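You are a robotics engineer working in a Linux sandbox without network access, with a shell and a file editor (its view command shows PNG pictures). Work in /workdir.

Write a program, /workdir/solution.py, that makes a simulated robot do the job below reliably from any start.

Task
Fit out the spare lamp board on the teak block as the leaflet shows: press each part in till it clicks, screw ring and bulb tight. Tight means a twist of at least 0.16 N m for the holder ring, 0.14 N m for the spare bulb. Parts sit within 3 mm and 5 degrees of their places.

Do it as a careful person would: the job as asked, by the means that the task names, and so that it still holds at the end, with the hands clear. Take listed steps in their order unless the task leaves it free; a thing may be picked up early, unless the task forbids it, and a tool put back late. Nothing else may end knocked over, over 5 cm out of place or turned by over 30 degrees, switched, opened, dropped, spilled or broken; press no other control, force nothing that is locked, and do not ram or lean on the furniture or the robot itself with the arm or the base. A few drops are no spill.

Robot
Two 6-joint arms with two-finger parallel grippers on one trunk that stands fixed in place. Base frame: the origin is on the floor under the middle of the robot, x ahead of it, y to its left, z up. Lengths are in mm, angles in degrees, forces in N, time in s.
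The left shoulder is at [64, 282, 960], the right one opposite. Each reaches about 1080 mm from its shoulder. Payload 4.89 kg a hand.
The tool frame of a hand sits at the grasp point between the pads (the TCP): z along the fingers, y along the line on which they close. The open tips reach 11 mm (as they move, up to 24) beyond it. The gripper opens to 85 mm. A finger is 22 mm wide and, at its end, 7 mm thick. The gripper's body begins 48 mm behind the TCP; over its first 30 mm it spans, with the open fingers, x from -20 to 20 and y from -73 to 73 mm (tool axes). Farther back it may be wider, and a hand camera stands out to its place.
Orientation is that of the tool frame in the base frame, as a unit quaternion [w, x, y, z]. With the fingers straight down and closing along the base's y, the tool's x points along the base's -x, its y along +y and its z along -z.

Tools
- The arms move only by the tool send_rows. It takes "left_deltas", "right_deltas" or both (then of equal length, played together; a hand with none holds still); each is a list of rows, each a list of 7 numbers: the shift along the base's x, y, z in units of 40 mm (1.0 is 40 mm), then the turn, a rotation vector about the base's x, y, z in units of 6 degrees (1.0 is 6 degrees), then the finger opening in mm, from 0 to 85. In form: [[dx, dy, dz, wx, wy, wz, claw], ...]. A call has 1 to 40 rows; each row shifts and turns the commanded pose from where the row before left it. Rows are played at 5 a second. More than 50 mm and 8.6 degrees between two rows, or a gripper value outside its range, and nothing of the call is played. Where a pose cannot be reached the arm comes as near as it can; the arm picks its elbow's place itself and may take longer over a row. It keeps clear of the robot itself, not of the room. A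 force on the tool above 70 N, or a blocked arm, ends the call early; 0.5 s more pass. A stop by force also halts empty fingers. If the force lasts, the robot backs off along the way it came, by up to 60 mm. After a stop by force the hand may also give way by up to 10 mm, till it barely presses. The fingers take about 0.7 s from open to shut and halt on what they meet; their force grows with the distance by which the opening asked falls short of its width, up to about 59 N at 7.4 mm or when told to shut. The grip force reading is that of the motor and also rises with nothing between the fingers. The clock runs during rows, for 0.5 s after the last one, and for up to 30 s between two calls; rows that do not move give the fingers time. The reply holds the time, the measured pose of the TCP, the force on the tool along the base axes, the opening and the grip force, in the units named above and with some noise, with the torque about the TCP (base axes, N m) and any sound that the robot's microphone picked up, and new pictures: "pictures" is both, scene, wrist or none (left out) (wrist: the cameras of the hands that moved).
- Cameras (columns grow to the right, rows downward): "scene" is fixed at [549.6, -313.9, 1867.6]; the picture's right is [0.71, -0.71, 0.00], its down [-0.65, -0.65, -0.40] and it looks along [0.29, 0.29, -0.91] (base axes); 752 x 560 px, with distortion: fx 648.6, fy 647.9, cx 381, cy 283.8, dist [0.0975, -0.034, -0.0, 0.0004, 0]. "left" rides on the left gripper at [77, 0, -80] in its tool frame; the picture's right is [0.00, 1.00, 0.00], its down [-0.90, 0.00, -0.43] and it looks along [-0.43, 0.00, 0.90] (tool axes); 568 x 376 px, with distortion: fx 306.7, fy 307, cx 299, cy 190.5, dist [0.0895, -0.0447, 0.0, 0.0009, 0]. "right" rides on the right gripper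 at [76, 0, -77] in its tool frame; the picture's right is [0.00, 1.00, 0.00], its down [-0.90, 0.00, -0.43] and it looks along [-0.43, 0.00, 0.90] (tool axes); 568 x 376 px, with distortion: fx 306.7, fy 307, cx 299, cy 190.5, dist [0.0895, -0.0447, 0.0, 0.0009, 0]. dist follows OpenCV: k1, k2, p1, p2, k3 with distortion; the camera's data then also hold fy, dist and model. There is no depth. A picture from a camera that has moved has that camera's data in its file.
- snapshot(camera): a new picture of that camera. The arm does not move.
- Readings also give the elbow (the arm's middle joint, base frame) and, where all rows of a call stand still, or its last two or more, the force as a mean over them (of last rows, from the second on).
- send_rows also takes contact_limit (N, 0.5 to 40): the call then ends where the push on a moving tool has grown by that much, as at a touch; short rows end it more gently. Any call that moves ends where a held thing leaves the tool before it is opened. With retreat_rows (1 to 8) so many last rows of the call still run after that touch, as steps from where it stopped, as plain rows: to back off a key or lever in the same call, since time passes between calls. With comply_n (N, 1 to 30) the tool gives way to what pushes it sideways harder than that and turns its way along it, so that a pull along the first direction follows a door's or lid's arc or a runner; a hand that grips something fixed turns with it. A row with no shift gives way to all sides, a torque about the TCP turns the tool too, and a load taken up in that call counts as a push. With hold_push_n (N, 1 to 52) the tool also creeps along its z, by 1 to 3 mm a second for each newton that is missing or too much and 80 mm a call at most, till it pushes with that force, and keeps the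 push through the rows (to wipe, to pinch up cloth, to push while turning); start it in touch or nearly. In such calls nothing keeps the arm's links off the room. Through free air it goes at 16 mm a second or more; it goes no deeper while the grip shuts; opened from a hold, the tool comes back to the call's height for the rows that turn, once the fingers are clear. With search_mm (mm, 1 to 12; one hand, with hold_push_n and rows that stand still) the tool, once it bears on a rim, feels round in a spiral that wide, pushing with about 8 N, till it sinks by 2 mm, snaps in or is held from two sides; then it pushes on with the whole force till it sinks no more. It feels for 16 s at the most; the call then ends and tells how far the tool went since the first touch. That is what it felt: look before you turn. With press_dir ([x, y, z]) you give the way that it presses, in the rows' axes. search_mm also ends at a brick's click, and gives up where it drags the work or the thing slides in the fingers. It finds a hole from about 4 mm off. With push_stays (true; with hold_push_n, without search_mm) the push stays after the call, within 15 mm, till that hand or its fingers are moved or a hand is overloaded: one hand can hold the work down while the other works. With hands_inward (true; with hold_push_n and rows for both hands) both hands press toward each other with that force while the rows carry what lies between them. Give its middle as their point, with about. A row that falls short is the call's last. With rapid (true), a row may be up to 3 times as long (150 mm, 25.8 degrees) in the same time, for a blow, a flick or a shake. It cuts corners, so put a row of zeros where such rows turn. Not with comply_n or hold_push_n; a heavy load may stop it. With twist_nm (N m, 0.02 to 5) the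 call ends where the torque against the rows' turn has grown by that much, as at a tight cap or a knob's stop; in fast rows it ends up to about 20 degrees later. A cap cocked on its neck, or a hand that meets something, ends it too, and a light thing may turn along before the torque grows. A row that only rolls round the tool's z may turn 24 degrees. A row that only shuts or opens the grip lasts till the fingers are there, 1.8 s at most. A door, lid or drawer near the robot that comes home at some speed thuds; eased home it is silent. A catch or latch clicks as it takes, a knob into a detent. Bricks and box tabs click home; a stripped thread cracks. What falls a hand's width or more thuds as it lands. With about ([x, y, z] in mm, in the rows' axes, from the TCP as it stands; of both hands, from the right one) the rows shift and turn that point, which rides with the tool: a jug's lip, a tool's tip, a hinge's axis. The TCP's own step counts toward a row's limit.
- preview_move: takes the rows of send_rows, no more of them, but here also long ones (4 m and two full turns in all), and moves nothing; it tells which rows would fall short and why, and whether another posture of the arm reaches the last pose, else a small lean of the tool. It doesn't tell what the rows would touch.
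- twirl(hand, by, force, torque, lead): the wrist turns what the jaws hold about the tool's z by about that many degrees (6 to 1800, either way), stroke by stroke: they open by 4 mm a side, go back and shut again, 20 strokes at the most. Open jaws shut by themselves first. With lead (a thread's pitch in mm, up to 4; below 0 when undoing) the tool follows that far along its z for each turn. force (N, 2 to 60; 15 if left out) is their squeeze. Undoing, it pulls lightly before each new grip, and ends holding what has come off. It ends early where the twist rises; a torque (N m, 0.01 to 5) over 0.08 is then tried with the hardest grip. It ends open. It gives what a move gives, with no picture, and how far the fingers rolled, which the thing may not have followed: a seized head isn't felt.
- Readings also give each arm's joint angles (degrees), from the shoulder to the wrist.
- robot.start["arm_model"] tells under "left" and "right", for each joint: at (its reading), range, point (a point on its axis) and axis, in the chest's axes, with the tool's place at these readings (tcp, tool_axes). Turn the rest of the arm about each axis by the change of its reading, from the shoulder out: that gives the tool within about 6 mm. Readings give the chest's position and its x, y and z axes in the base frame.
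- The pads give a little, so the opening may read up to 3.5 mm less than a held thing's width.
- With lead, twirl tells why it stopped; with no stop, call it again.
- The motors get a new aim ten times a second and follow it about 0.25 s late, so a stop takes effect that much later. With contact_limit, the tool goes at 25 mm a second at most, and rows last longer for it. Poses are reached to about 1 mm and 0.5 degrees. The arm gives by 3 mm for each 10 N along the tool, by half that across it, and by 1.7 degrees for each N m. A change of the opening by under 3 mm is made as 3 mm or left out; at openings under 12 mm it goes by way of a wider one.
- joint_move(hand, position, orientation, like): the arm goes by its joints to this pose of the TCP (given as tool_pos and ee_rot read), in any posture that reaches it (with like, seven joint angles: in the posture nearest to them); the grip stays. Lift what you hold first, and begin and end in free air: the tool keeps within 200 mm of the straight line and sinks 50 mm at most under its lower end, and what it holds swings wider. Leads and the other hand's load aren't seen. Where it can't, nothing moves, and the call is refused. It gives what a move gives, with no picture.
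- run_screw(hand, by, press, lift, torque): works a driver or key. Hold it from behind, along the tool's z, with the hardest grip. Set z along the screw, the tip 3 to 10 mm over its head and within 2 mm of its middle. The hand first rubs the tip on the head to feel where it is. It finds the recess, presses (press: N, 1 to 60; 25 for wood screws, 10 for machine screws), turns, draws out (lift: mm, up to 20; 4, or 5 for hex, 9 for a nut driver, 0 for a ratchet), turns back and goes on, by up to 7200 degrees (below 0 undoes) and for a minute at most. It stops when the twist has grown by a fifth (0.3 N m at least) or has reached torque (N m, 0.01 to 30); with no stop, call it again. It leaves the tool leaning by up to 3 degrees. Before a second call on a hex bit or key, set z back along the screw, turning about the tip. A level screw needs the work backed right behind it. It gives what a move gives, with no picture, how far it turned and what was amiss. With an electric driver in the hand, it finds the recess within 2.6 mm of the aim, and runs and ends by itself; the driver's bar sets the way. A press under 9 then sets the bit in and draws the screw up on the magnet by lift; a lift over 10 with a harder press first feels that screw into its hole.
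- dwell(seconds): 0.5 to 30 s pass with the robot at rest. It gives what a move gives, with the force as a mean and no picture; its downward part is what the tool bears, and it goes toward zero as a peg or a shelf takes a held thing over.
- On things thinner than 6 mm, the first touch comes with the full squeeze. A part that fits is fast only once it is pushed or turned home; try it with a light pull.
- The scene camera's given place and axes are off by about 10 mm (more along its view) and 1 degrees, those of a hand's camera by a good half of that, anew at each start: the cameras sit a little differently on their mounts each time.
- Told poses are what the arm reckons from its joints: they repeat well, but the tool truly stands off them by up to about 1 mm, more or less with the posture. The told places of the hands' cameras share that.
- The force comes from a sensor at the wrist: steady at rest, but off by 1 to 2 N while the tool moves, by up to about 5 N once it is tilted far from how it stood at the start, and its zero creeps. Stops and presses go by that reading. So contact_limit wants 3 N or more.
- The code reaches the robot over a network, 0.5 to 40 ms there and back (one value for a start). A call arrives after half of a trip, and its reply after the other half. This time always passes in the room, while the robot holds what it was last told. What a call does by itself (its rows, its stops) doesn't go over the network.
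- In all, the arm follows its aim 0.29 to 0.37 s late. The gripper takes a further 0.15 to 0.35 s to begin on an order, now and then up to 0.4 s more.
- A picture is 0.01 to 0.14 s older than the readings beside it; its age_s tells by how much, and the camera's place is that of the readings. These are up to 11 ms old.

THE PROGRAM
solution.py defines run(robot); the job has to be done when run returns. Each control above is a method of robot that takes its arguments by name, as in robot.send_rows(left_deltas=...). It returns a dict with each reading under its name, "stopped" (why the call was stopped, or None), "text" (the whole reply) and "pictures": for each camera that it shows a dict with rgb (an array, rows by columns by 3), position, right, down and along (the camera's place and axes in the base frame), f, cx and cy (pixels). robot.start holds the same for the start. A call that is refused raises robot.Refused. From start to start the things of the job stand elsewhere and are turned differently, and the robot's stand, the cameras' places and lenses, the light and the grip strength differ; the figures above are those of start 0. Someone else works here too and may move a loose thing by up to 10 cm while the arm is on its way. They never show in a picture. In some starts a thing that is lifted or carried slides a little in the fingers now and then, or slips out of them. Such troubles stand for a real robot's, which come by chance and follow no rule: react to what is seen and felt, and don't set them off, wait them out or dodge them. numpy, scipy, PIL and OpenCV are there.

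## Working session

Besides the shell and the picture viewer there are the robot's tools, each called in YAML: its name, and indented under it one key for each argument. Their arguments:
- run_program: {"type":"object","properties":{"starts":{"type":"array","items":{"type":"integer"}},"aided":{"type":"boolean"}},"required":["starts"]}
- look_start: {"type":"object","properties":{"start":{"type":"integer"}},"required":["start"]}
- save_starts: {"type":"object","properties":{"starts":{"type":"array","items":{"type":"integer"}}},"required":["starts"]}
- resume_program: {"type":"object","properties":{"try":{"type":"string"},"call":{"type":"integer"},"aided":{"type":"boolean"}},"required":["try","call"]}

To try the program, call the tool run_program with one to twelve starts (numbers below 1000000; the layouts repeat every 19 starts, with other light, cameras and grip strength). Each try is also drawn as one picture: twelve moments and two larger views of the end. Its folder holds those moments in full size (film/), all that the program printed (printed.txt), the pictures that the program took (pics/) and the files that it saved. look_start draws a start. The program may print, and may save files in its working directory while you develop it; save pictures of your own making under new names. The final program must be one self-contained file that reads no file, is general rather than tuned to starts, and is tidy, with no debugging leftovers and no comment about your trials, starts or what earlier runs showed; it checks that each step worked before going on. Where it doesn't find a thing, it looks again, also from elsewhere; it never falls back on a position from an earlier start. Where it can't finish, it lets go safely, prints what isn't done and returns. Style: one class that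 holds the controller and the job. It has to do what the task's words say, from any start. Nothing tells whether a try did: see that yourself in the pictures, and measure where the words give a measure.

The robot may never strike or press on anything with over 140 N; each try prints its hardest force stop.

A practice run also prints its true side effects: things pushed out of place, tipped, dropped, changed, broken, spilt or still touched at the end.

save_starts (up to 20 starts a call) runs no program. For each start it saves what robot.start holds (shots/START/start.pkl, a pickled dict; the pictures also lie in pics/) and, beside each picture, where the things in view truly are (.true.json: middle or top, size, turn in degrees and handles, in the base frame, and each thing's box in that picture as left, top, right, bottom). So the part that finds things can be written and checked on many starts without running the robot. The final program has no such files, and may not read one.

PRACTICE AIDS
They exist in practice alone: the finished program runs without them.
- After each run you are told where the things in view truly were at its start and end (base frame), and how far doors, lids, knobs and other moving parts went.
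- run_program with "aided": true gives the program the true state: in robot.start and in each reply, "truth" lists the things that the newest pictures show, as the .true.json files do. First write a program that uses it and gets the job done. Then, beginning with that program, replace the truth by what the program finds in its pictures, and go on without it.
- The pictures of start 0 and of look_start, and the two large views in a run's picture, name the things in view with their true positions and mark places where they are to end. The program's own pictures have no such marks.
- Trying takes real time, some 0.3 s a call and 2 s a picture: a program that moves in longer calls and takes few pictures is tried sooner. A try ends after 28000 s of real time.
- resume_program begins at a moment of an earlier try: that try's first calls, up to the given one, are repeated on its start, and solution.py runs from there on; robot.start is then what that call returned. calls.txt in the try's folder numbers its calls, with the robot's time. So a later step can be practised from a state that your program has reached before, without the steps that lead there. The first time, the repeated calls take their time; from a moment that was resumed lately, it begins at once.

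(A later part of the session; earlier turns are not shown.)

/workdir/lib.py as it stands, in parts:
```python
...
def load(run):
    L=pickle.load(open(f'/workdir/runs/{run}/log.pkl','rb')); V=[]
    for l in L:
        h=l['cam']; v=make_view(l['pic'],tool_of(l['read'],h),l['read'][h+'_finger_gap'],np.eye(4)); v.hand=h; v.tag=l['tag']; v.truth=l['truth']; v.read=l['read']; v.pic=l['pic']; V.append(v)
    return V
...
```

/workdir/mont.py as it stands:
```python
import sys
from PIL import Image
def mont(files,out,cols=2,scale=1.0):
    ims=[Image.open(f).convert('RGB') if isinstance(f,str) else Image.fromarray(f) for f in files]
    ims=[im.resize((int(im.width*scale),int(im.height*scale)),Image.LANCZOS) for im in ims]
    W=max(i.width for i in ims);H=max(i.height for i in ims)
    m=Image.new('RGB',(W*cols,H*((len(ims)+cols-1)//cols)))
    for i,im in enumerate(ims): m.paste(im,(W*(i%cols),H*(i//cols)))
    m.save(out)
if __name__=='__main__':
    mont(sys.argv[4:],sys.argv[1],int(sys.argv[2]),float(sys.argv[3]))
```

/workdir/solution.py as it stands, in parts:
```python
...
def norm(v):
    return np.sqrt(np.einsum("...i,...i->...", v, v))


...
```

run_program:
  starts: [76,77,78,80,83,89,93]

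```text
start 76: the program ran to its end; ended at 1529 s after 688 calls; force stops 0; side effects: none; picture: runs/019_start76/film.png
truly, at the start (base frame, mm): teak switch block middle [862.0, -60.0, 778.0], turned -178.0 degrees; switch insert middle [891.0, 338.0, 780.0], turned 150.0 degrees; switch insert middle [776.0, 353.0, 780.0], turned -26.0 degrees; switch insert middle [731.0, 470.0, 772.0], turned 178.0 degrees; fan regulator middle [794.0, 214.0, 786.0], turned 41.0 degrees; regulator cap middle [831.0, 315.0, 777.0], turned -140.0 degrees; fuse base middle [799.0, 473.0, 775.0], turned -27.0 degrees; fuse carrier middle [917.0, 423.0, 771.0], turned -149.0 degrees; pilot lens middle [865.0, 180.0, 784.0], turned -90.0 degrees; socket insert middle [810.0, -233.0, 785.0], turned -155.0 degrees; two pin adaptor middle [798.0, -394.0, 782.0], turned -5.0 degrees; batten holder middle [925.0, -200.0, 785.0], turned 105.0 degrees; holder ring middle [846.0, -319.0, 777.0], turned -89.0 degrees; spare bulb middle [928.0, -436.0, 785.0], turned -161.0 degrees; switch parts board middle [820.0, 275.0, 770.0], turned -90.0 degrees
truly, at the end (base frame, mm): teak switch block middle [861.0, -60.0, 778.0], turned -178.0 degrees; switch insert middle [923.0, -18.0, 796.0], turned -178.0 degrees; switch insert middle [883.0, -20.0, 796.0], turned -177.0 degrees; switch insert middle [963.0, -17.0, 796.0], turned -178.0 degrees; fan regulator middle [833.0, -22.0, 799.0], turned 1.0 degrees; regulator cap middle [833.0, -22.0, 816.0], turned -18.0 degrees; fuse base middle [913.0, -96.0, 796.0], turned -178.0 degrees; fuse carrier middle [913.0, -96.0, 816.0], turned -178.0 degrees; pilot lens middle [966.0, -94.0, 798.0], turned -66.0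 degrees; socket insert middle [770.0, -24.0, 797.0], turned 2.0 degrees; two pin adaptor middle [771.0, -24.0, 822.0], turned -178.0 degrees; batten holder middle [828.0, -99.0, 806.0], turned -62.0 degrees; holder ring middle [828.0, -99.0, 813.0], turned -94.0 degrees; spare bulb middle [828.0, -99.0, 858.0], turned -178.0 degrees
truly, parts that move: far lid corner tab turns from 90 (shut) to 0 (open) degrees: -0 at the start, -0 to -0 on the way, -0 at the end; near front hook tab turns from 90 (shut) to 0 (open) degrees: 36 at the start, -0 to 36 on the way, -0 at the end; tuck flap turns from 90 (shut) to 0 (open) degrees: 0 at the start, 0 to 0 on the way, 0 at the end; near lid corner tab turns from 90 (shut) to 0 (open) degrees: 0 at the start, 0 to 0 on the way, 0 at the end; far lid corner tab turns from 90 (shut) to 0 (open) degrees: -0 at the start, -0 to -0 on the way, -0 at the end; far lid corner tab turns from 90 (shut) to 0 (open) degrees: 0 at the start, 0 to 0 on the way, 0 at the end
switch: the switch is no longer where it was
The lamp board is fitted out.

start 77: the program ran to its end; ended at 1378 s after 618 calls; force stops 0; side effects: none; picture: runs/019_start77/film.png
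truly, at the start (base frame, mm): teak switch block middle [804.0, -90.0, 778.0], turned 86.0 degrees; switch insert middle [774.0, 405.0, 772.0], turned 38.0 degrees; switch insert middle [692.0, 354.0, 780.0], turned -49.0 degrees; switch insert middle [704.0, 296.0, 780.0], turned 101.0 degrees; fan regulator middle [667.0, 142.0, 783.0], turned 175.0 degrees; regulator cap middle [802.0, 304.0, 777.0], turned -104.0 degrees; fuse base middle [830.0, 247.0, 783.0], turned 85.0 degrees; fuse carrier middle [881.0, 358.0, 774.0], turned 9.0 degrees; pilot lens middle [717.0, 88.0, 779.0], turned -11.0 degrees; socket insert middle [732.0, -304.0, 785.0], turned -59.0 degrees; two pin adaptor middle [701.0, -403.0, 782.0], turned 180.0 degrees; batten holder middle [823.0, -289.0, 790.0], turned -161.0 degrees; holder ring middle [778.0, -458.0, 775.0], turned 76.0 degrees; spare bulb middle [875.0, -410.0, 818.0], turned -97.0 degrees; switch parts board middle [770.0, 225.0, 770.0], turned -90.0 degrees; lamp parts board middle [811.0, -354.0, 773.0], turned -97.0 degrees
truly, at the end (base frame, mm): teak switch block middle [804.0, -90.0, 778.0], turned 86.0 degrees; switch insert middle [841.0, -116.0, 796.0], turned 86.0 degrees; switch insert middle [836.0, -196.0, 796.0], turned 87.0 degrees; switch insert middle [839.0, -156.0, 796.0], turned 87.0 degrees; fan regulator middle [845.0, -66.0, 799.0], turned -94.0 degrees; regulator cap middle [845.0, -66.0, 816.0], turned -177.0 degrees; fuse base middle [763.0, -138.0, 796.0], turned 86.0 degrees; fuse carrier middle [763.0, -138.0, 816.0], turned -94.0 degrees; pilot lens middle [759.0, -190.0, 798.0], turned -168.0 degrees; socket insert middle [849.0, -3.0, 797.0], turned -94.0 degrees; two pin adaptor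 middle [849.0, -3.0, 822.0], turned 86.0 degrees; batten holder middle [769.0, -53.0, 806.0], turned 175.0 degrees; holder ring middle [769.0, -53.0, 813.0], turned 56.0 degrees; spare bulb middle [769.0, -53.0, 858.0], turned -113.0 degrees
truly, parts that move: near front hook tab turns from 90 (shut) to 0 (open) degrees: -0 at the start, -0 to 36 on the way, 36 at the end; far lid corner tab turns from 90 (shut) to 0 (open) degrees: -0 at the start, -0 to -0 on the way, -0 at the end; near lid corner tab turns from 90 (shut) to 0 (open) degrees: 0 at the start, 0 to 0 on the way, 0 at the end; tuck flap turns from 90 (shut) to 0 (open) degrees: 0 at the start, 0 to 0 on the way, 0 at the end; far lid corner tab turns from 90 (shut) to 0 (open) degrees: -0 at the start, -0 to -0 on the way, -0 at the end; far lid corner tab turns from 90 (shut) to 0 (open) degrees: 0 at the start, 0 to 0 on the way, 0 at the end
fuse base: the fuse base slipped out of the fingers
The lamp board is fitted out.

start 78: the program ran to its end; ended at 1651 s after 782 calls; force stops 0; side effects: none; picture: runs/019_start78/film.png
truly, at the start (base frame, mm): teak switch block middle [749.0, 3.0, 778.0], turned 35.0 degrees; switch insert middle [675.0, 391.0, 780.0], turned 40.0 degrees; switch insert middle [651.0, 312.0, 780.0], turned 119.0 degrees; switch insert middle [795.0, 328.0, 780.0], turned -130.0 degrees; fan regulator middle [667.0, 190.0, 786.0], turned -74.0 degrees; regulator cap middle [644.0, 477.0, 773.0], turned 139.0 degrees; fuse base middle [796.0, 509.0, 775.0], turned -133.0 degrees; fuse carrier middle [747.0, 376.0, 779.0], turned 109.0 degrees; pilot lens middle [788.0, 254.0, 779.0], turned -10.0 degrees; socket insert middle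 [661.0, -205.0, 785.0], turned -68.0 degrees; two pin adaptor middle [635.0, -353.0, 782.0], turned 25.0 degrees; batten holder middle [771.0, -191.0, 790.0], turned 110.0 degrees; holder ring middle [735.0, -334.0, 777.0], turned -69.0 degrees; spare bulb middle [836.0, -380.0, 788.0], turned -174.0 degrees; switch parts board middle [720.0, 325.0, 770.0], turned -90.0 degrees; lamp parts board middle [735.0, -282.0, 773.0], turned -85.0 degrees
truly, at the end (base frame, mm): teak switch block middle [751.0, 5.0, 778.0], turned 35.0 degrees; switch insert middle [722.0, -63.0, 796.0], turned 35.0 degrees; switch insert middle [689.0, -86.0, 796.0], turned 35.0 degrees; switch insert middle [755.0, -40.0, 796.0], turned 35.0 degrees; fan regulator middle [796.0, -12.0, 799.0], turned 35.0 degrees; regulator cap middle [796.0, -12.0, 816.0], turned 171.0 degrees; fuse base middle [688.0, 7.0, 795.0], turned -145.0 degrees; fuse carrier middle [689.0, 7.0, 816.0], turned -145.0 degrees; pilot lens middle [645.0, -23.0, 798.0], turned -172.0 degrees; socket insert middle [847.0, 24.0, 797.0], turned -146.0 degrees; two pin adaptor middle [848.0, 25.0, 822.0], turned 34.0 degrees; batten holder middle [758.0, 56.0, 806.0], turned 87.0 degrees; holder ring middle [758.0, 56.0, 813.0], turned -95.0 degrees; spare bulb middle [758.0, 56.0, 858.0], turned 132.0 degrees
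truly, parts that move: near front hook tab turns from 90 (shut) to 0 (open) degrees: 36 at the start, -0 to 36 on the way, -0 at the end; far lid corner tab turns from 90 (shut) to 0 (open) degrees: -0 at the start, -0 to -0 on the way, -0 at the end; near front hook tab turns from 90 (shut) to 0 (open) degrees: 36 at the start, 36 to 36 on the way, 36 at the end; near front hook tab turns from 90 (shut) to 0 (open) degrees: -0 at the start, -0 to -0 on the way, -0 at the end; near lid corner tab turns from 90 (shut) to 0 (open) degrees: 0 at the start, 0 to 0 on the way, 0 at the end; tuck flap turns from 90 (shut) to 0 (open) degrees: 0 at the start, 0 to 0 on the way, 0 at the end; far lid corner tab turns from 90 (shut) to 0 (open) degrees: 0 at the start, 0 to 0 on the way, 0 at the end; far lid corner tab turns from 90 (shut) to 0 (open) degrees: -0 at the start, -0 to -0 on the way, -0 at the end
switch: the switch is no longer where it was
switch: the fingers met something on their way to the switch
switch: the fingers met something on their way to the switch
switch: the fingers met something on their way to the switch
switch: the fingers met something on their way to the switch
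cap: the cap is not fast yet
The lamp board is fitted out.

start 80: the program ran to its end; ended at 1211 s after 552 calls; force stops 0; side effects: none; picture: runs/019_start80/film.png
truly, at the start (base frame, mm): teak switch block middle [849.0, 6.0, 778.0], turned -100.0 degrees; switch insert middle [730.0, 480.0, 777.0], turned 141.0 degrees; switch insert middle [725.0, 392.0, 780.0], turned -115.0 degrees; switch insert middle [859.0, 511.0, 772.0], turned 157.0 degrees; fan regulator middle [762.0, 258.0, 786.0], turned -88.0 degrees; regulator cap middle [680.0, 502.0, 769.0], turned 5.0 degrees; fuse base middle [815.0, 370.0, 783.0], turned -90.0 degrees; fuse carrier middle [815.0, 305.0, 784.0], turned -90.0 degrees; pilot lens middle [872.0, 231.0, 772.0], turned 1.0 degrees; socket insert middle [713.0, -184.0, 785.0], turned -102.0 degrees; two pin adaptor middle [694.0, -340.0, 780.0], turned -164.0 degrees; batten holder middle [852.0, -202.0, 790.0], turned -165.0 degrees; holder ring middle [792.0, -352.0, 777.0], turned 75.0 degrees; spare bulb middle [883.0, -330.0, 818.0], turned -93.0 degrees; lamp parts board middle [816.0, -278.0, 773.0], turned -93.0 degrees; switch parts board middle [770.0, 325.0, 770.0], turned -90.0 degrees
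truly, at the end (base frame, mm): teak switch block middle [848.0, 6.0, 778.0], turned -100.0 degrees; switch insert middle [814.0, 35.0, 796.0], turned -101.0 degrees; switch insert middle [828.0, 114.0, 796.0], turned -100.0 degrees; switch insert middle [821.0, 75.0, 796.0], turned -101.0 degrees; fan regulator middle [805.0, -14.0, 799.0], turned -101.0 degrees; regulator cap middle [805.0, -14.0, 816.0], turned 25.0 degrees; fuse base middle [894.0, 48.0, 796.0], turned -100.0 degrees; fuse carrier middle [895.0, 48.0, 816.0], turned -100.0 degrees; pilot lens middle [904.0, 100.0, 798.0], turned 88.0 degrees; socket insert middle [793.0, -76.0, 797.0], turned -100.0 degrees; two pin adaptor middle [793.0, -75.0, 822.0], turned 80.0 degrees; batten holder middle [879.0, -36.0, 806.0], turned -16.0 degrees; holder ring middle [879.0, -36.0, 813.0], turned 113.0 degrees; spare bulb middle [879.0, -36.0, 858.0], turned 59.0 degrees
truly, parts that move: near front hook tab turns from 90 (shut) to 0 (open) degrees: -0 at the start, -0 to 36 on the way, 36 at the end; far lid corner tab turns from 90 (shut) to 0 (open) degrees: -0 at the start, -0 to -0 on the way, -0 at the end; far lid corner tab turns from 90 (shut) to 0 (open) degrees: 0 at the start, 0 to 0 on the way, 0 at the end; far lid corner tab turns from 90 (shut) to 0 (open) degrees: -0 at the start, -0 to -0 on the way, -0 at the end; near lid corner tab turns from 90 (shut) to 0 (open) degrees: 0 at the start, 0 to 0 on the way, 0 at the end; tuck flap turns from 90 (shut) to 0 (open) degrees: 0 at the start, 0 to 0 on the way, 0 at the end
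switch: the switch is no longer where it was
The lamp board is fitted out.

start 83: the program ran to its end; ended at 1347 s after 632 calls; force stops 0; side effects: none; picture: runs/019_start83/film.png
truly, at the start (base frame, mm): teak switch block middle [824.0, 23.0, 778.0], turned 6.0 degrees; switch insert middle [731.0, 469.0, 780.0], turned -173.0 degrees; switch insert middle [749.0, 573.0, 772.0], turned -96.0 degrees; switch insert middle [689.0, 358.0, 780.0], turned -132.0 degrees; fan regulator middle [673.0, 230.0, 783.0], turned -100.0 degrees; regulator cap middle [857.0, 565.0, 769.0], turned 11.0 degrees; fuse base middle [844.0, 421.0, 783.0], turned 27.0 degrees; fuse carrier middle [667.0, 431.0, 776.0], turned -176.0 degrees; pilot lens middle [848.0, 278.0, 779.0], turned 129.0 degrees; socket insert middle [699.0, -223.0, 785.0], turned -72.0 degrees; two pin adaptor middle [733.0, -299.0, 782.0], turned -74.0 degrees; batten holder middle [846.0, -138.0, 790.0], turned -78.0 degrees; holder ring middle [787.0, -201.0, 777.0], turned -78.0 degrees; spare bulb middle [790.0, -297.0, 789.0], turned -165.0 degrees; lamp parts board middle [791.0, -200.0, 773.0], turned -78.0 degrees; switch parts board middle [772.0, 369.0, 770.0], turned -86.0 degrees
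truly, at the end (base frame, mm): teak switch block middle [825.0, 23.0, 778.0], turned 6.0 degrees; switch insert middle [766.0, -22.0, 796.0], turned 7.0 degrees; switch insert middle [726.0, -26.0, 796.0], turned 6.0 degrees; switch insert middle [806.0, -18.0, 796.0], turned 6.0 degrees; fan regulator middle [856.0, -13.0, 799.0], turned 6.0 degrees; regulator cap middle [856.0, -13.0, 816.0], turned -84.0 degrees; fuse base middle [771.0, 56.0, 796.0], turned 6.0 degrees; fuse carrier middle [771.0, 55.0, 816.0], turned -174.0 degrees; pilot lens middle [719.0, 50.0, 798.0], turned 56.0 degrees; socket insert middle [918.0, -7.0, 797.0], turned 6.0 degrees; two pin adaptor middle [919.0, -7.0, 822.0], turned -174.0 degrees; batten holder middle [856.0, 64.0, 806.0], turned -12.0 degrees; holder ring middle [856.0, 64.0, 813.0], turned -109.0 degrees; spare bulb middle [856.0, 64.0, 858.0], turned -108.0 degrees
truly, parts that move: far lid corner tab turns from 90 (shut) to 0 (open) degrees: -0 at the start, -0 to -0 on the way, -0 at the end; near front hook tab turns from 90 (shut) to 0 (open) degrees: 36 at the start, -0 to 36 on the way, 36 at the end; far lid corner tab turns from 90 (shut) to 0 (open) degrees: 0 at the start, 0 to 0 on the way, 0 at the end; far lid corner tab turns from 90 (shut) to 0 (open) degrees: -0 at the start, -0 to -0 on the way, -0 at the end; near lid corner tab turns from 90 (shut) to 0 (open) degrees: 0 at the start, 0 to 0 on the way, 0 at the end; near lid corner tab turns from 90 (shut) to 0 (open) degrees: 0 at the start, 0 to 0 on the way, 0 at the end; near lid corner tab turns from 90 (shut) to 0 (open) degrees: 0 at the start, 0 to 0 on the way, 0 at the end; tuck flap turns from 90 (shut) to 0 (open) degrees: 0 at the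 start, 0 to 0 on the way, 0 at the end
The lamp board is fitted out.

start 89: the program ran to its end; ended at 1335 s after 642 calls; force stops 0; side effects: none; picture: runs/019_start89/film.png
truly, at the start (base frame, mm): teak switch block middle [793.0, -18.0, 778.0], turned -17.0 degrees; switch insert middle [875.0, 369.0, 777.0], turned -2.0 degrees; switch insert middle [765.0, 469.0, 772.0], turned 12.0 degrees; switch insert middle [711.0, 242.0, 780.0], turned 164.0 degrees; fan regulator middle [742.0, 156.0, 786.0], turned -58.0 degrees; regulator cap middle [683.0, 357.0, 777.0], turned 55.0 degrees; fuse base middle [815.0, 320.0, 783.0], turned -90.0 degrees; fuse carrier middle [698.0, 466.0, 771.0], turned 62.0 degrees; pilot lens middle [800.0, 156.0, 779.0], turned -88.0 degrees; socket insert middle [697.0, -308.0, 785.0], turned -11.0 degrees; two pin adaptor middle [725.0, -436.0, 776.0], turned -176.0 degrees; batten holder middle [874.0, -233.0, 790.0], turned 63.0 degrees; holder ring middle [782.0, -399.0, 777.0], turned 4.0 degrees; spare bulb middle [790.0, -288.0, 791.0], turned 76.0 degrees; switch parts board middle [770.0, 275.0, 770.0], turned -90.0 degrees; lamp parts board middle [791.0, -313.0, 773.0], turned -84.0 degrees
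truly, at the end (base frame, mm): teak switch block middle [793.0, -19.0, 778.0], turned -17.0 degrees; switch insert middle [760.0, -49.0, 796.0], turned -17.0 degrees; switch insert middle [683.0, -25.0, 796.0], turned -18.0 degrees; switch insert middle [721.0, -37.0, 796.0], turned -16.0 degrees; fan regulator middle [807.0, -64.0, 799.0], turned -17.0 degrees; regulator cap middle [807.0, -64.0, 816.0], turned 138.0 degrees; fuse base middle [757.0, 32.0, 796.0], turned -17.0 degrees; fuse carrier middle [756.0, 32.0, 816.0], turned 163.0 degrees; pilot lens middle [706.0, 48.0, 798.0], turned 171.0 degrees; socket insert middle [867.0, -83.0, 797.0], turned -17.0 degrees; two pin adaptor middle [868.0, -83.0, 822.0], turned 163.0 degrees; batten holder middle [838.0, 7.0, 806.0], turned -3.0 degrees; holder ring middle [838.0, 7.0, 813.0], turned -113.0 degrees; spare bulb middle [838.0, 7.0, 858.0], turned -118.0 degrees
truly, parts that move: near front hook tab turns from 90 (shut) to 0 (open) degrees: -0 at the start, -0 to 36 on the way, 36 at the end; far lid corner tab turns from 90 (shut) to 0 (open) degrees: -0 at the start, -0 to -0 on the way, -0 at the end; tuck flap turns from 90 (shut) to 0 (open) degrees: 0 at the start, 0 to 0 on the way, 0 at the end; near lid corner tab turns from 90 (shut) to 0 (open) degrees: 0 at the start, 0 to 0 on the way, 0 at the end; far lid corner tab turns from 90 (shut) to 0 (open) degrees: -0 at the start, -0 to -0 on the way, -0 at the end; far lid corner tab turns from 90 (shut) to 0 (open) degrees: 0 at the start, 0 to 0 on the way, 0 at the end
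The lamp board is fitted out.

start 93: the program ran to its end; ended at 1266 s after 575 calls; force stops 0; side effects: none; picture: runs/019_start93/film.png
truly, at the start (base frame, mm): teak switch block middle [702.0, -32.0, 778.0], turned 76.0 degrees; switch insert middle [616.0, 263.0, 780.0], turned -158.0 degrees; switch insert middle [590.0, 417.0, 780.0], turned -124.0 degrees; switch insert middle [696.0, 469.0, 772.0], turned -91.0 degrees; fan regulator middle [606.0, 168.0, 786.0], turned -15.0 degrees; regulator cap middle [664.0, 392.0, 777.0], turned -130.0 degrees; fuse base middle [715.0, 407.0, 783.0], turned -8.0 degrees; fuse carrier middle [690.0, 279.0, 780.0], turned 99.0 degrees; pilot lens middle [513.0, 232.0, 771.0], turned -123.0 degrees; socket insert middle [643.0, -237.0, 785.0], turned -122.0 degrees; two pin adaptor middle [615.0, -426.0, 782.0], turned 169.0 degrees; batten holder middle [738.0, -235.0, 790.0], turned -51.0 degrees; holder ring middle [667.0, -326.0, 777.0], turned -85.0 degrees; spare bulb middle [712.0, -439.0, 785.0], turned -21.0 degrees; lamp parts board middle [672.0, -326.0, 773.0], turned -85.0 degrees; switch parts board middle [655.0, 282.0, 770.0], turned -100.0 degrees
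truly, at the end (base frame, mm): teak switch block middle [701.0, -32.0, 778.0], turned 76.0 degrees; switch insert middle [715.0, -142.0, 796.0], turned 76.0 degrees; switch insert middle [724.0, -103.0, 796.0], turned 76.0 degrees; switch insert middle [734.0, -64.0, 796.0], turned 76.0 degrees; fan regulator middle [746.0, -15.0, 799.0], turned 75.0 degrees; regulator cap middle [746.0, -15.0, 816.0], turned 68.0 degrees; pilot lens middle [640.0, -123.0, 798.0], turned 10.0 degrees; socket insert middle [761.0, 46.0, 797.0], turned -104.0 degrees; two pin adaptor middle [761.0, 46.0, 822.0], turned 76.0 degrees; batten holder middle [673.0, 11.0, 806.0], turned -2.0 degrees; holder ring middle [673.0, 11.0, 813.0], turned -27.0 degrees; spare bulb middle [673.0, 11.0, 858.0], turned 93.0 degrees; yellow t-shirt middle [628.0, 644.0, 792.0], its own corners (two of the hem, then the upper outer ends) [[549.0, 639.0, 761.0], [621.0, 649.0, 761.0], [678.0, 546.0, 761.0], [573.0, 721.0, 761.0]], the middle of its top edge [711.0, 622.0, 765.0], 20% lying open; charging plug middle [708.0, -487.0, 763.0], turned -154.0 degrees; lamp parts board middle [672.0, -326.0, 773.0], turned -85.0 degrees
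truly, parts that move: far lid corner tab turns from 90 (shut) to 0 (open) degrees: -0 at the start, -0 to -0 on the way, -0 at the end; near front hook tab turns from 90 (shut) to 0 (open) degrees: -0 at the start, -0 to 36 on the way, 36 at the end; near front hook tab turns from 90 (shut) to 0 (open) degrees: 18 at the start, 18 to 18 on the way, 18 at the end; near front hook tab turns from 90 (shut) to 0 (open) degrees: 36 at the start, 36 to 36 on the way, 36 at the end; tuck flap turns from 90 (shut) to 0 (open) degrees: 0 at the start, 0 to 0 on the way, 0 at the end; near lid corner tab turns from 90 (shut) to 0 (open) degrees: 0 at the start, 0 to 0 on the way, 0 at the end; far lid corner tab turns from 90 (shut) to 0 (open) degrees: 0 at the start, 0 to 0 on the way, 0 at the end; far lid corner tab turns from 90 (shut) to 0 (open) degrees: -0 at the start, -0 to -0 on the way, -0 at the end
The lamp board is fitted out.
```

```bash
cd /workdir && cmp solution.py final_candidate.py && echo same; ls runs/019_start93 runs/019_start93/film; ls runs/019_start93/pics | tail -12; cat runs/019_start93/printed.txt | tail -5
```

```text
same
runs/019_start93:
calls.txt
film
film.png
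pics
printed.txt
solution.py

runs/019_start93/film:
00_0s.png
01_43s.png
02_71s.png
03_165s.png
04_218s.png
05_311s.png
06_385s.png
07_543s.png
08_678s.png
09_942s.png
10_1100s.png
11_1266s.png
578_right.json
578_right.png
580_right.json
580_right.png
585_right.json
585_right.png
588_right.json
588_right.png
623_right.json
623_right.png
625_right.json
625_right.png
The lamp board is fitted out.
```

View /workdir/runs/019_start93/film.png

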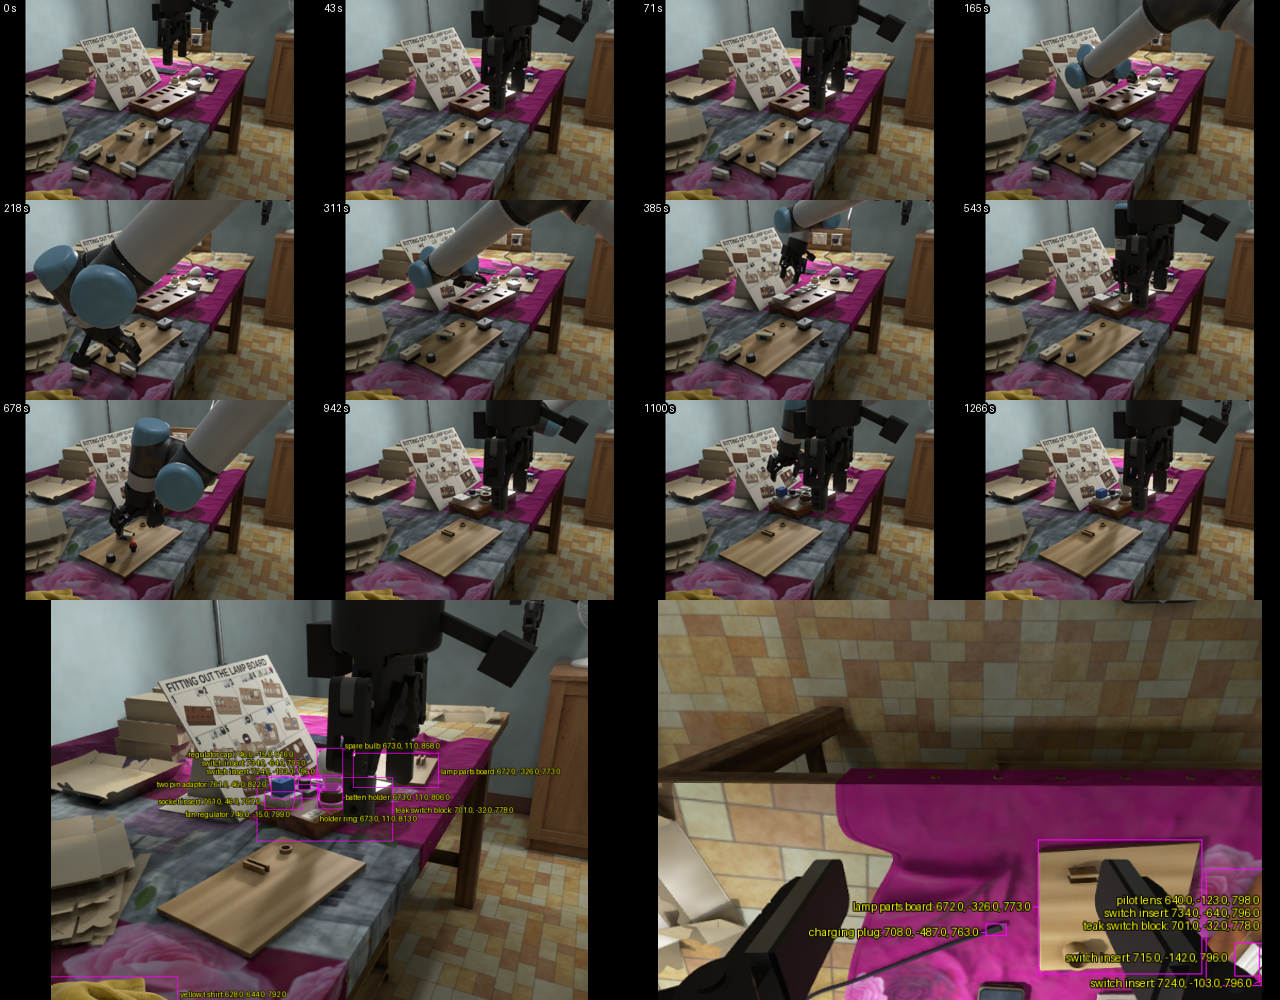

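```bash
cd /workdir && ls runs/019_start93/pics | grep png | tail -20 | tr '\n' ' '; echo; tail -25 runs/019_start93/calls.txt | cut -c1-160; cd runs/019_start93/pics && python /workdir/mont.py /workdir/v/a.png 2 1.0 $(ls *.png | tail -4)
```

```text
489_right.png 491_right.png 526_right.png 529_right.png 531_right.png 533_right.png 535_right.png 543_right.png 545_right.png 553_right.png 556_right.png 567_right.png 569_right.png 571_right.png 578_right.png 580_right.png 585_right.png 588_right.png 623_right.png 625_right.png 
551 1195.4 s send_rows
552 1204.1 s send_rows
553 1205.2 s send_rows
554 1207.1 s send_rows
555 1210.7 s send_rows
556 1211.6 s send_rows
557 1214.2 s send_rows
558 1215.7 s send_rows
559 1224.5 s send_rows
560 1225.7 s send_rows
561 1227.4 s send_rows
562 1231.0 s send_rows
563 1231.9 s send_rows
564 1234.3 s send_rows
565 1235.8 s send_rows
566 1244.0 s send_rows
567 1245.0 s send_rows
568 1246.2 s send_rows
569 1248.0 s send_rows
570 1249.3 s send_rows
571 1251.5 s send_rows
572 1251.5 s snapshot
573 1258.1 s send_rows
574 1258.1 s snapshot
575 1265.5 s send_rows
```

View /workdir/v/a.png

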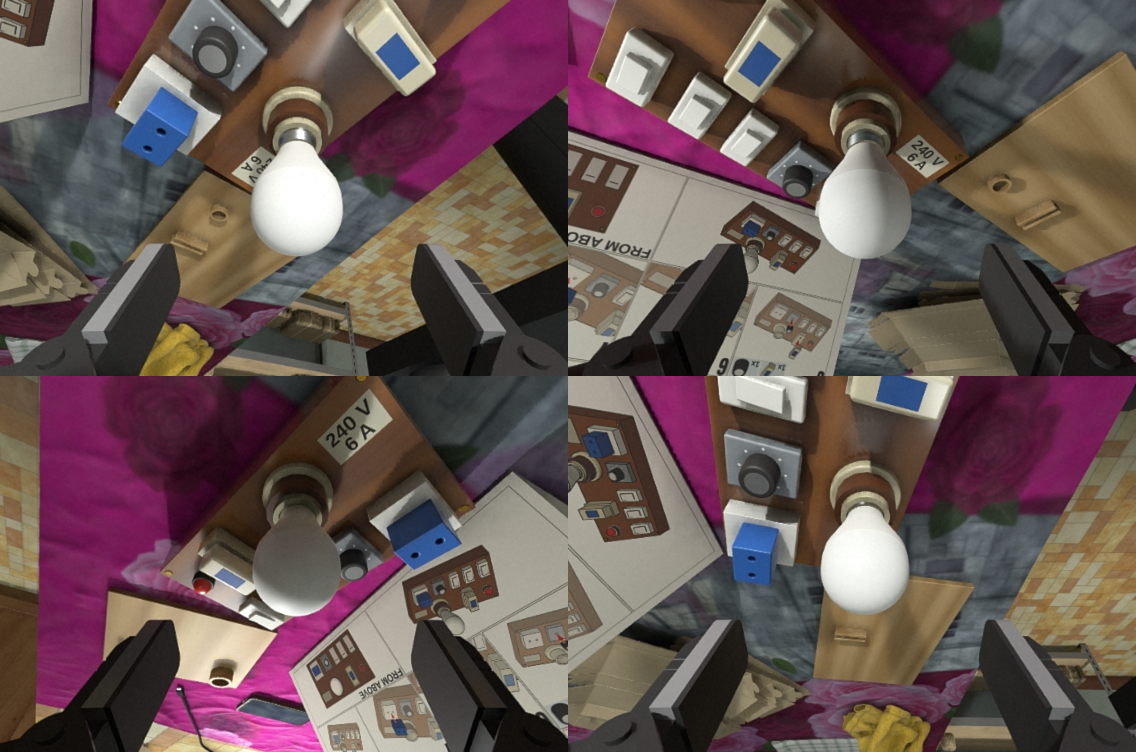

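```bash
cd /workdir && cat > chk19.py <<'EOF'
import numpy as np
R = {
76: ((861,-60,-178), dict(sw=[(923,-18,796,-178),(883,-20,796,-177),(963,-17,796,-178)], reg=(833,-22,799,1), cap=(833,-22,816,0), fb=(913,-96,796,-178), car=(913,-96,816,-178), lens=(966,-94,798,0), sock=(770,-24,797,2), ad=(771,-24,822,-178), hold=(828,-99,806,0), ring=(828,-99,813,0), bulb=(828,-99,858,0))),
77: ((804,-90,86), dict(sw=[(841,-116,796,86),(836,-196,796,87),(839,-156,796,87)], reg=(845,-66,799,-94), cap=(845,-66,816,0), fb=(763,-138,796,86), car=(763,-138,816,-94), lens=(759,-190,798,0), sock=(849,-3,797,-94), ad=(849,-3,822,86), hold=(769,-53,806,0), ring=(769,-53,813,0), bulb=(769,-53,858,0))),
78: ((751,5,35), dict(sw=[(722,-63,796,35),(689,-86,796,35),(755,-40,796,35)], reg=(796,-12,799,35), cap=(796,-12,816,0), fb=(688,7,795,-145), car=(689,7,816,-145), lens=(645,-23,798,0), sock=(847,24,797,-146), ad=(848,25,822,34), hold=(758,56,806,0), ring=(758,56,813,0), bulb=(758,56,858,0))),
80: ((848,6,-100), dict(sw=[(814,35,796,-101),(828,114,796,-100),(821,75,796,-101)], reg=(805,-14,799,-101), cap=(805,-14,816,0), fb=(894,48,796,-100), car=(895,48,816,-100), lens=(904,100,798,0), sock=(793,-76,797,-100), ad=(793,-75,822,80), hold=(879,-36,806,0), ring=(879,-36,813,0), bulb=(879,-36,858,0))),
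83: ((825,23,6), dict(sw=[(766,-22,796,7),(726,-26,796,6),(806,-18,796,6)], reg=(856,-13,799,6), cap=(856,-13,816,0), fb=(771,56,796,6), car=(771,55,816,-174), lens=(719,50,798,0), sock=(918,-7,797,6), ad=(919,-7,822,-174), hold=(856,64,806,0), ring=(856,64,813,0), bulb=(856,64,858,0))),
89: ((793,-19,-17), dict(sw=[(760,-49,796,-17),(683,-25,796,-18),(721,-37,796,-16)], reg=(807,-64,799,-17), cap=(807,-64,816,0), fb=(757,32,796,-17), car=(756,32,816,163), lens=(706,48,798,0), sock=(867,-83,797,-17), ad=(868,-83,822,163), hold=(838,7,806,0), ring=(838,7,813,0), bulb=(838,7,858,0))),
93: ((701,-32,76), dict(sw=[(715,-142,796,76),(724,-103,796,76),(734,-64,796,76)], reg=(746,-15,799,75), cap=(746,-15,816,0), lens=(640,-123,798,0), sock=(761,46,797,-104), ad=(761,46,822,76), hold=(673,11,806,0), ring=(673,11,813,0), bulb=(673,11,858,0))),
}
S = dict(reg=(26.5,-39,799), cap=(26.5,-39,816), fb=(-51,38.5,796), car=(-51,38.5,816), lens=(-104.5,38.5,798), sock=(90,-39,797), ad=(90,-39,822), hold=(34.5,38.5,806), ring=(34.5,38.5,813), bulb=(34.5,38.5,858))
for s,((bx,by,a),P) in R.items():
    c,sn=np.cos(np.radians(a)),np.sin(np.radians(a))
    loc=lambda p:np.array([c*(p[0]-bx)+sn*(p[1]-by),-sn*(p[0]-bx)+c*(p[1]-by),p[2]])
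    d=[];t=[]
    for p,x in zip(sorted(P['sw'],key=lambda p:loc(p)[0]),(-104,-64,-24)):
        d.append(np.linalg.norm(loc(p)-(x,-39,796))); t.append(abs((p[3]-a+180)%360-180))
    for k,q in S.items():
        if k in P:
            d.append(np.linalg.norm(loc(P[k])-q))
            if k in('reg','fb','car','sock','ad'): t.append(abs((P[k][3]-a+90)%180-90))
    print(s,len(d),'parts, worst %.1f mm, %d deg'%(max(d),max(t)))
EOF
python chk19.py; grep -n "met something" solution.py; awk 'NR<=260' runs/019_start78/calls.txt | awk '{print $2}' | sed -n '1~20p' | tr '\n' ' '; ls runs/019_start78/film
```

```text
76 13 parts, worst 1.3 mm, 1 deg
77 13 parts, worst 1.7 mm, 1 deg
78 13 parts, worst 1.9 mm, 1 deg
80 13 parts, worst 2.2 mm, 1 deg
83 13 parts, worst 2.0 mm, 1 deg
89 13 parts, worst 1.7 mm, 1 deg
93 11 parts, worst 2.0 mm, 1 deg
1751:            raise RuntimeError(f"the fingers met something on their way to the {part.kind}")
1934:            raise RuntimeError(f"the fingers met something on their way to the {part.kind}")
4.5 32.5 69.4 159.6 192.1 242.8 279.1 310.0 355.9 406.1 449.8 489.3 518.8 00_0s.png
01_41s.png
02_124s.png
03_206s.png
04_289s.png
05_407s.png
06_559s.png
07_775s.png
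08_1014s.png
09_1252s.png
10_1473s.png
11_1651s.png
```

View /workdir/runs/019_start78/film.png

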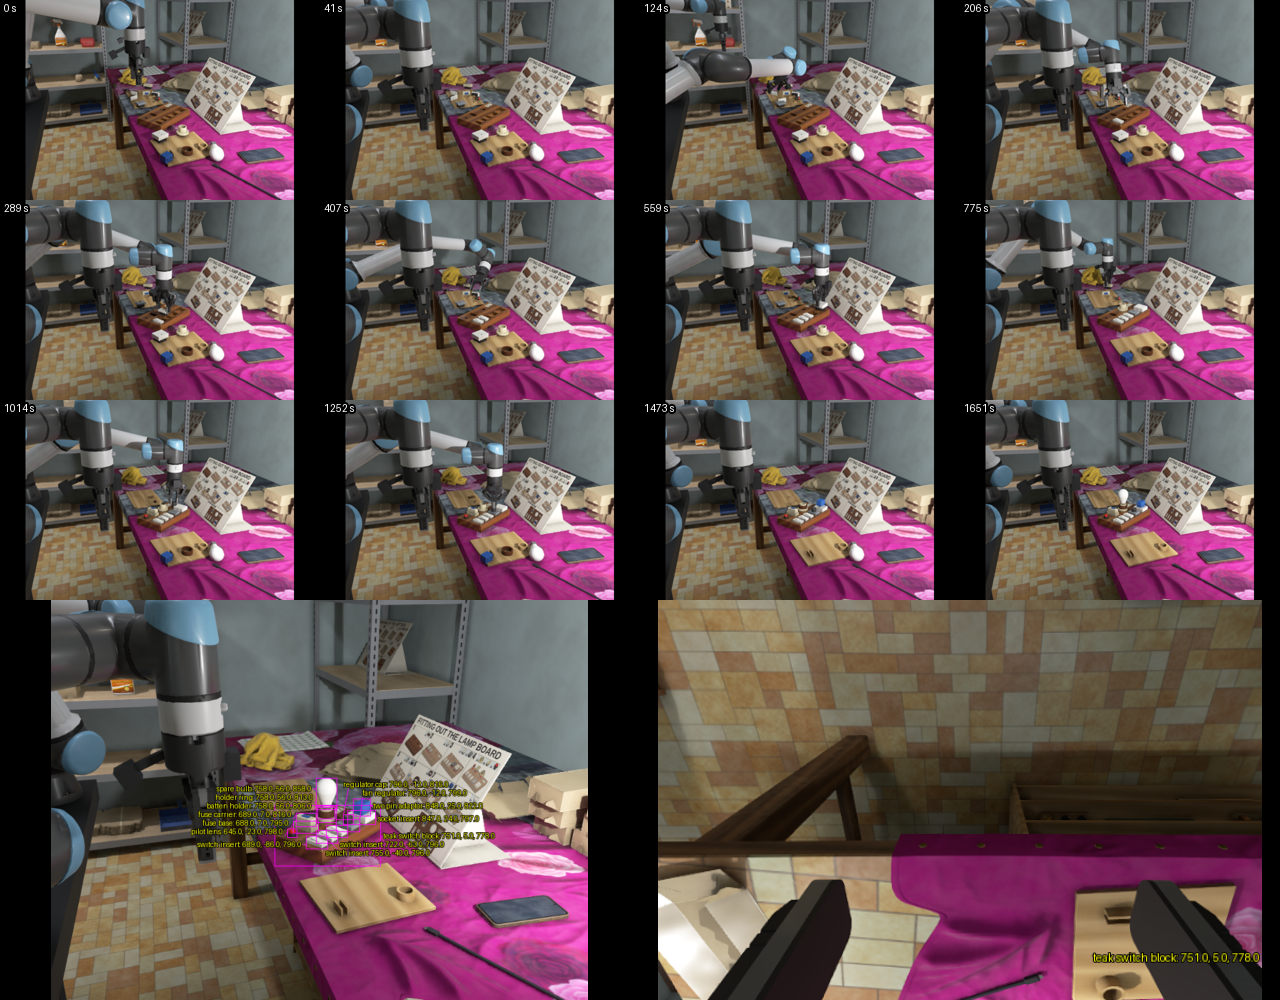

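```bash
cd /workdir && sed -n 1725,1775p solution.py; python - <<'EOF'
import json,glob,os
for f in sorted(glob.glob('runs/019_start78/pics/*_left.json')):
    n=int(os.path.basename(f)[:3])
    if 60<n<260:
        d=json.load(open(f))
        print(n,[round(x) for x in d['position']],end=' | ')
EOF
```

```text
        best = min(nudges(part.kind, part.place, self.ground(part)), default=None,
                   key=lambda nudge: nudge.cost + self.random.uniform(0, 0.3 * part.tries))
        part.balks, part.tries = [], part.tries + 1
        if not best or not np.isfinite(best.cost):
            raise RuntimeError(f"there is no way to take the {part.kind}")
        self.work_with(best.hand)
        self.travel(moved(self.hand, best.start, 30 * Z), 0, rest=3)
        self.feel(best.start, 4)
        self.feel(shifted(self.tool, best.shift + 6 * unit(best.shift)), 6)
        part.place = shifted(part.place, ((self.tool - best.start)[:3, 3] - 6 * unit(best.shift)) * [1, 1, 0])
        self.move(shifted(self.tool, -5 * unit(best.shift)), rest=0)
        self.rise(40)

    def pick(self, part, plan, views):
        shape, screens = SHAPES[part.kind], self.around(part)
        goal = part.place @ plan.tool
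        upward = unit(Z - goal[2, 1] * goal[:3, 1])
        self.travel(moved(self.hand, goal, 40 * upward), plan.opening, rest=2)
        view = self.look()
        fit = settle(shape, part.place, [*views, view, view], screens, (3, 2, 1.5, 1))
        if score_of(shape, fit.place, [view], screens) < 0.5 * SEEN:
            raise RuntimeError(f"the {part.kind} is no longer where it was")
        part.place, goal = fit.place, fit.place @ plan.tool
        self.move(moved(self.hand, goal, 20 * upward), step=15, rest=0)
        part.balks.append(goal)
        if self.feel(goal, 6) > 6.5:
            raise RuntimeError(f"the fingers met something on their way to the {part.kind}")
        before = self.tool
        self.set_fingers(plan.width - 9)
        if not -4.5 < self.gap - plan.width < 2.5:
            self.set_fingers(plan.opening)
            raise RuntimeError(f"the fingers did not get a proper hold of the {part.kind}")
        part.balks.pop()
        slide = (inverse(goal) @ before)[:3, 3] * [1, 0, 1]
        self.load = Record(part=part, width=plan.width, grip=inverse(plan.tool @ pose(slide)), stops=plan.stops,
                           source=before, missed=False)
        self.move(moved(self.hand, self.tool, 20 * upward), step=10, rest=0)
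        self.rise(25)

    def next_stop(self, seat):
        """Where to let go of the held part, given how it lies in the fingers: at its seat, if any, or on the way."""
        load, ground, hand = self.load, self.ground(), HANDS.index(self.hand)
        hold = make_holds([(inverse(load.grip), load.width, 0)])
        goal = entry_stop(seat, self.seat_place(seat))
        entries = [] if load.missed else [goal]
        if not load.stops and not any(np.isfinite(stop_costs(hold, stop, ground)[hand].min()) for stop in entries):
            load.stops = resting_places(seat.kind, free_spots(seat.kind, ground, self.supports()))
            chain(seat.kind, goal, load.stops, ground)
        offers = [(stop_costs(hold, stop, ground)[hand, :, 0], stop) for stop in entries + load.stops]
        costs, stop = min(offers, key=lambda offer: offer[0].min(), default=(np.array([np.inf]), None))
        if not np.isfinite(costs.min()):
77 [582, 321, 904] | 80 [629, 148, 904] | 82 [707, 143, 871] | 91 [708, -72, 960] | 93 [709, -71, 938] | 105 [560, -87, 928] | 108 [687, 38, 929] | 118 [611, 286, 905] | 121 [611, 502, 903] | 123 [582, 315, 847] | 131 [667, 570, 922] | 138 [514, 570, 902] | 140 [640, 445, 900] | 143 [563, 569, 916] | 151 [658, -107, 937] | 153 [658, -107, 915] | 167 [595, -63, 925] | 169 [720, 62, 926] | 179 [686, 266, 903] | 181 [731, 440, 903] | 184 [879, 425, 846] | 189 [795, 456, 904] | 191 [670, 329, 905] | 194 [870, 416, 872] | 199 [795, 456, 904] | 201 [668, 330, 904] | 203 [746, 274, 913] | 209 [686, 268, 904] | 211 [857, 220, 904] | 213 [813, 351, 942] | 219 [685, 267, 904] | 221 [732, 438, 904] | 229 [901, 427, 904] | 231 [730, 381, 904] | 233 [890, 429, 862] | 241 [616, 613, 916] | 247 [640, 444, 902] | 250 [514, 568, 902] | 252 [678, 505, 915] | 259 [692, -84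, 938] | 
```

```bash
cd /workdir/runs/019_start78/pics && python /workdir/mont.py /workdir/v/a.png 2 1.0 184_left.png 194_left.png 203_left.png 213_left.png 233_left.png 252_left.png; grep -n "def feel" -A22 /workdir/solution.py
```

```text
1469:    def feel(self, goal, force, step=4.5):
1470-        """Moves gently toward a goal; tells how far short of it a touch stopped the hand."""
1471-        stopped = self.send(self.rows_to([goal], step)[:40], contact_limit=force)
1472-        return norm((self.tool - goal)[:3, 3]) if stopped else 0.0
1473-
1474-    def ease(self):
1475-        """Takes a push off the tool: at a touch the arm gives way till it barely presses."""
1476-        self.feel(shifted(self.tool, -6 * Z), 3, 1.5)
1477-
1478-    def roll(self, angle, step, **options):
1479-        """Rolls the tool round its z; tells why that stopped, if it did."""
1480-        count = int(abs(angle) / step) + 1
1481-        return self.send([np.r_[0, 0, 0, self.tool[:3, 2] * angle / count / 6]] * count, **options)
1482-
1483-    def rise(self, height):
1484-        self.move(moved(self.hand, self.tool, height * Z), step=15, rest=0)
1485-
1486-    def set_fingers(self, opening):
1487-        self.opening = opening
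1488-        self.send(np.zeros((3, 6)))
1489-
1490-    def travel(self, goal, opening=None, rest=1):
1491-        """Goes to a pose over everything that stands on the table."""
```

View /workdir/v/a.png

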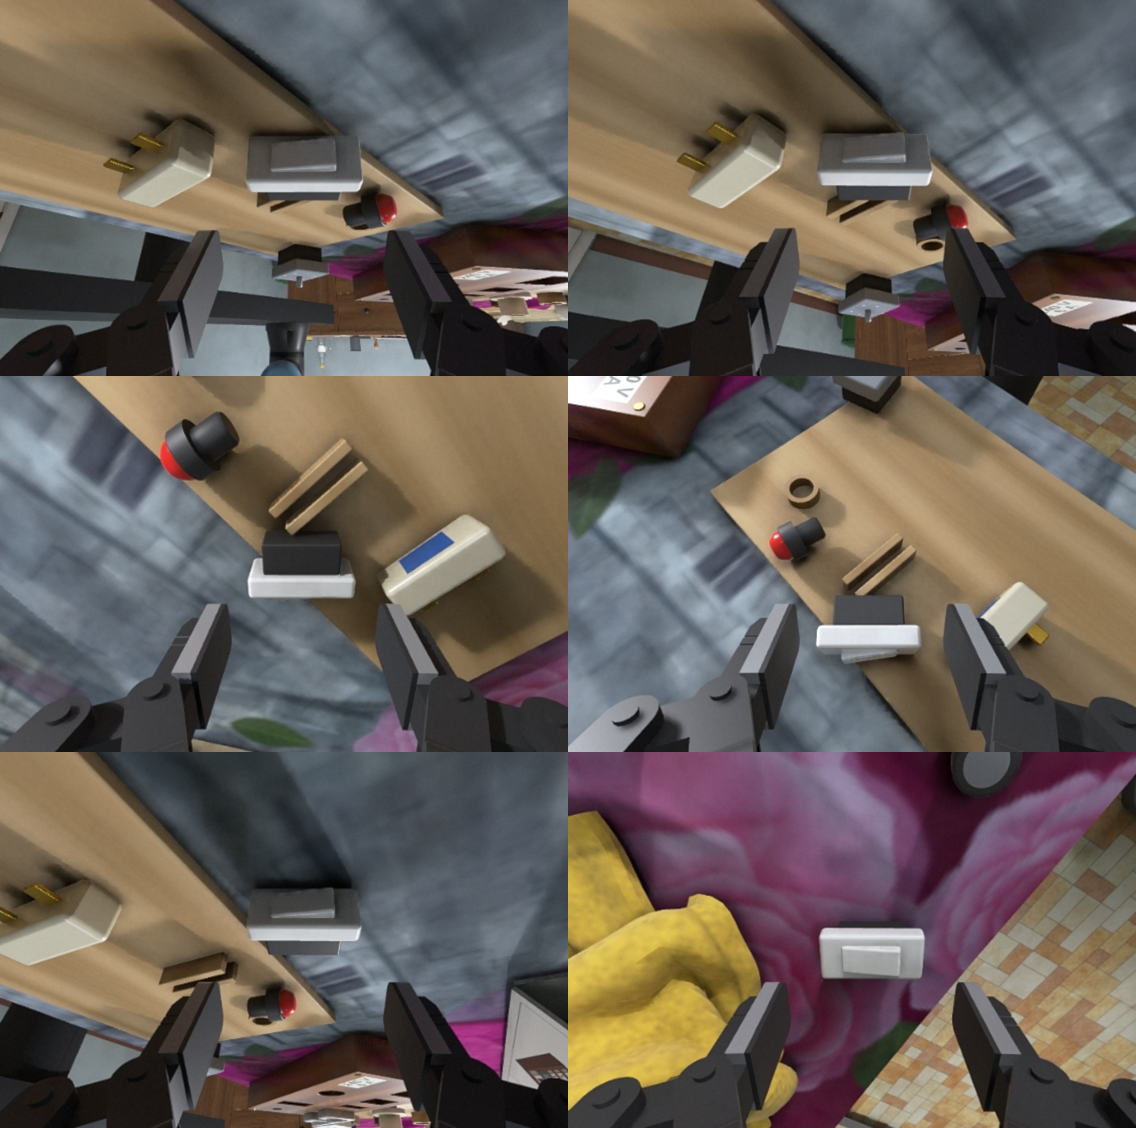

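```bash
cd /workdir && cat > solution.py <<'EOF'
def run(robot):
    print(robot.start["left_tool_pos"], robot.start["right_tool_pos"])
    reply = robot.send_rows(left_deltas=[[0, 0, 1, 0, 0, 0, 85]] * 5 + [[-0.5, 0, 0, 0, 0, 0, 85]] * 3, pictures="both")
    print(reply["stopped"], reply["left_tool_pos"])
    for thing in reply.get("truth", []):
        if "fuse" in str(thing) or "teak" in str(thing):
            print(str(thing)[:200])
EOF
echo written
```

```text
written
```

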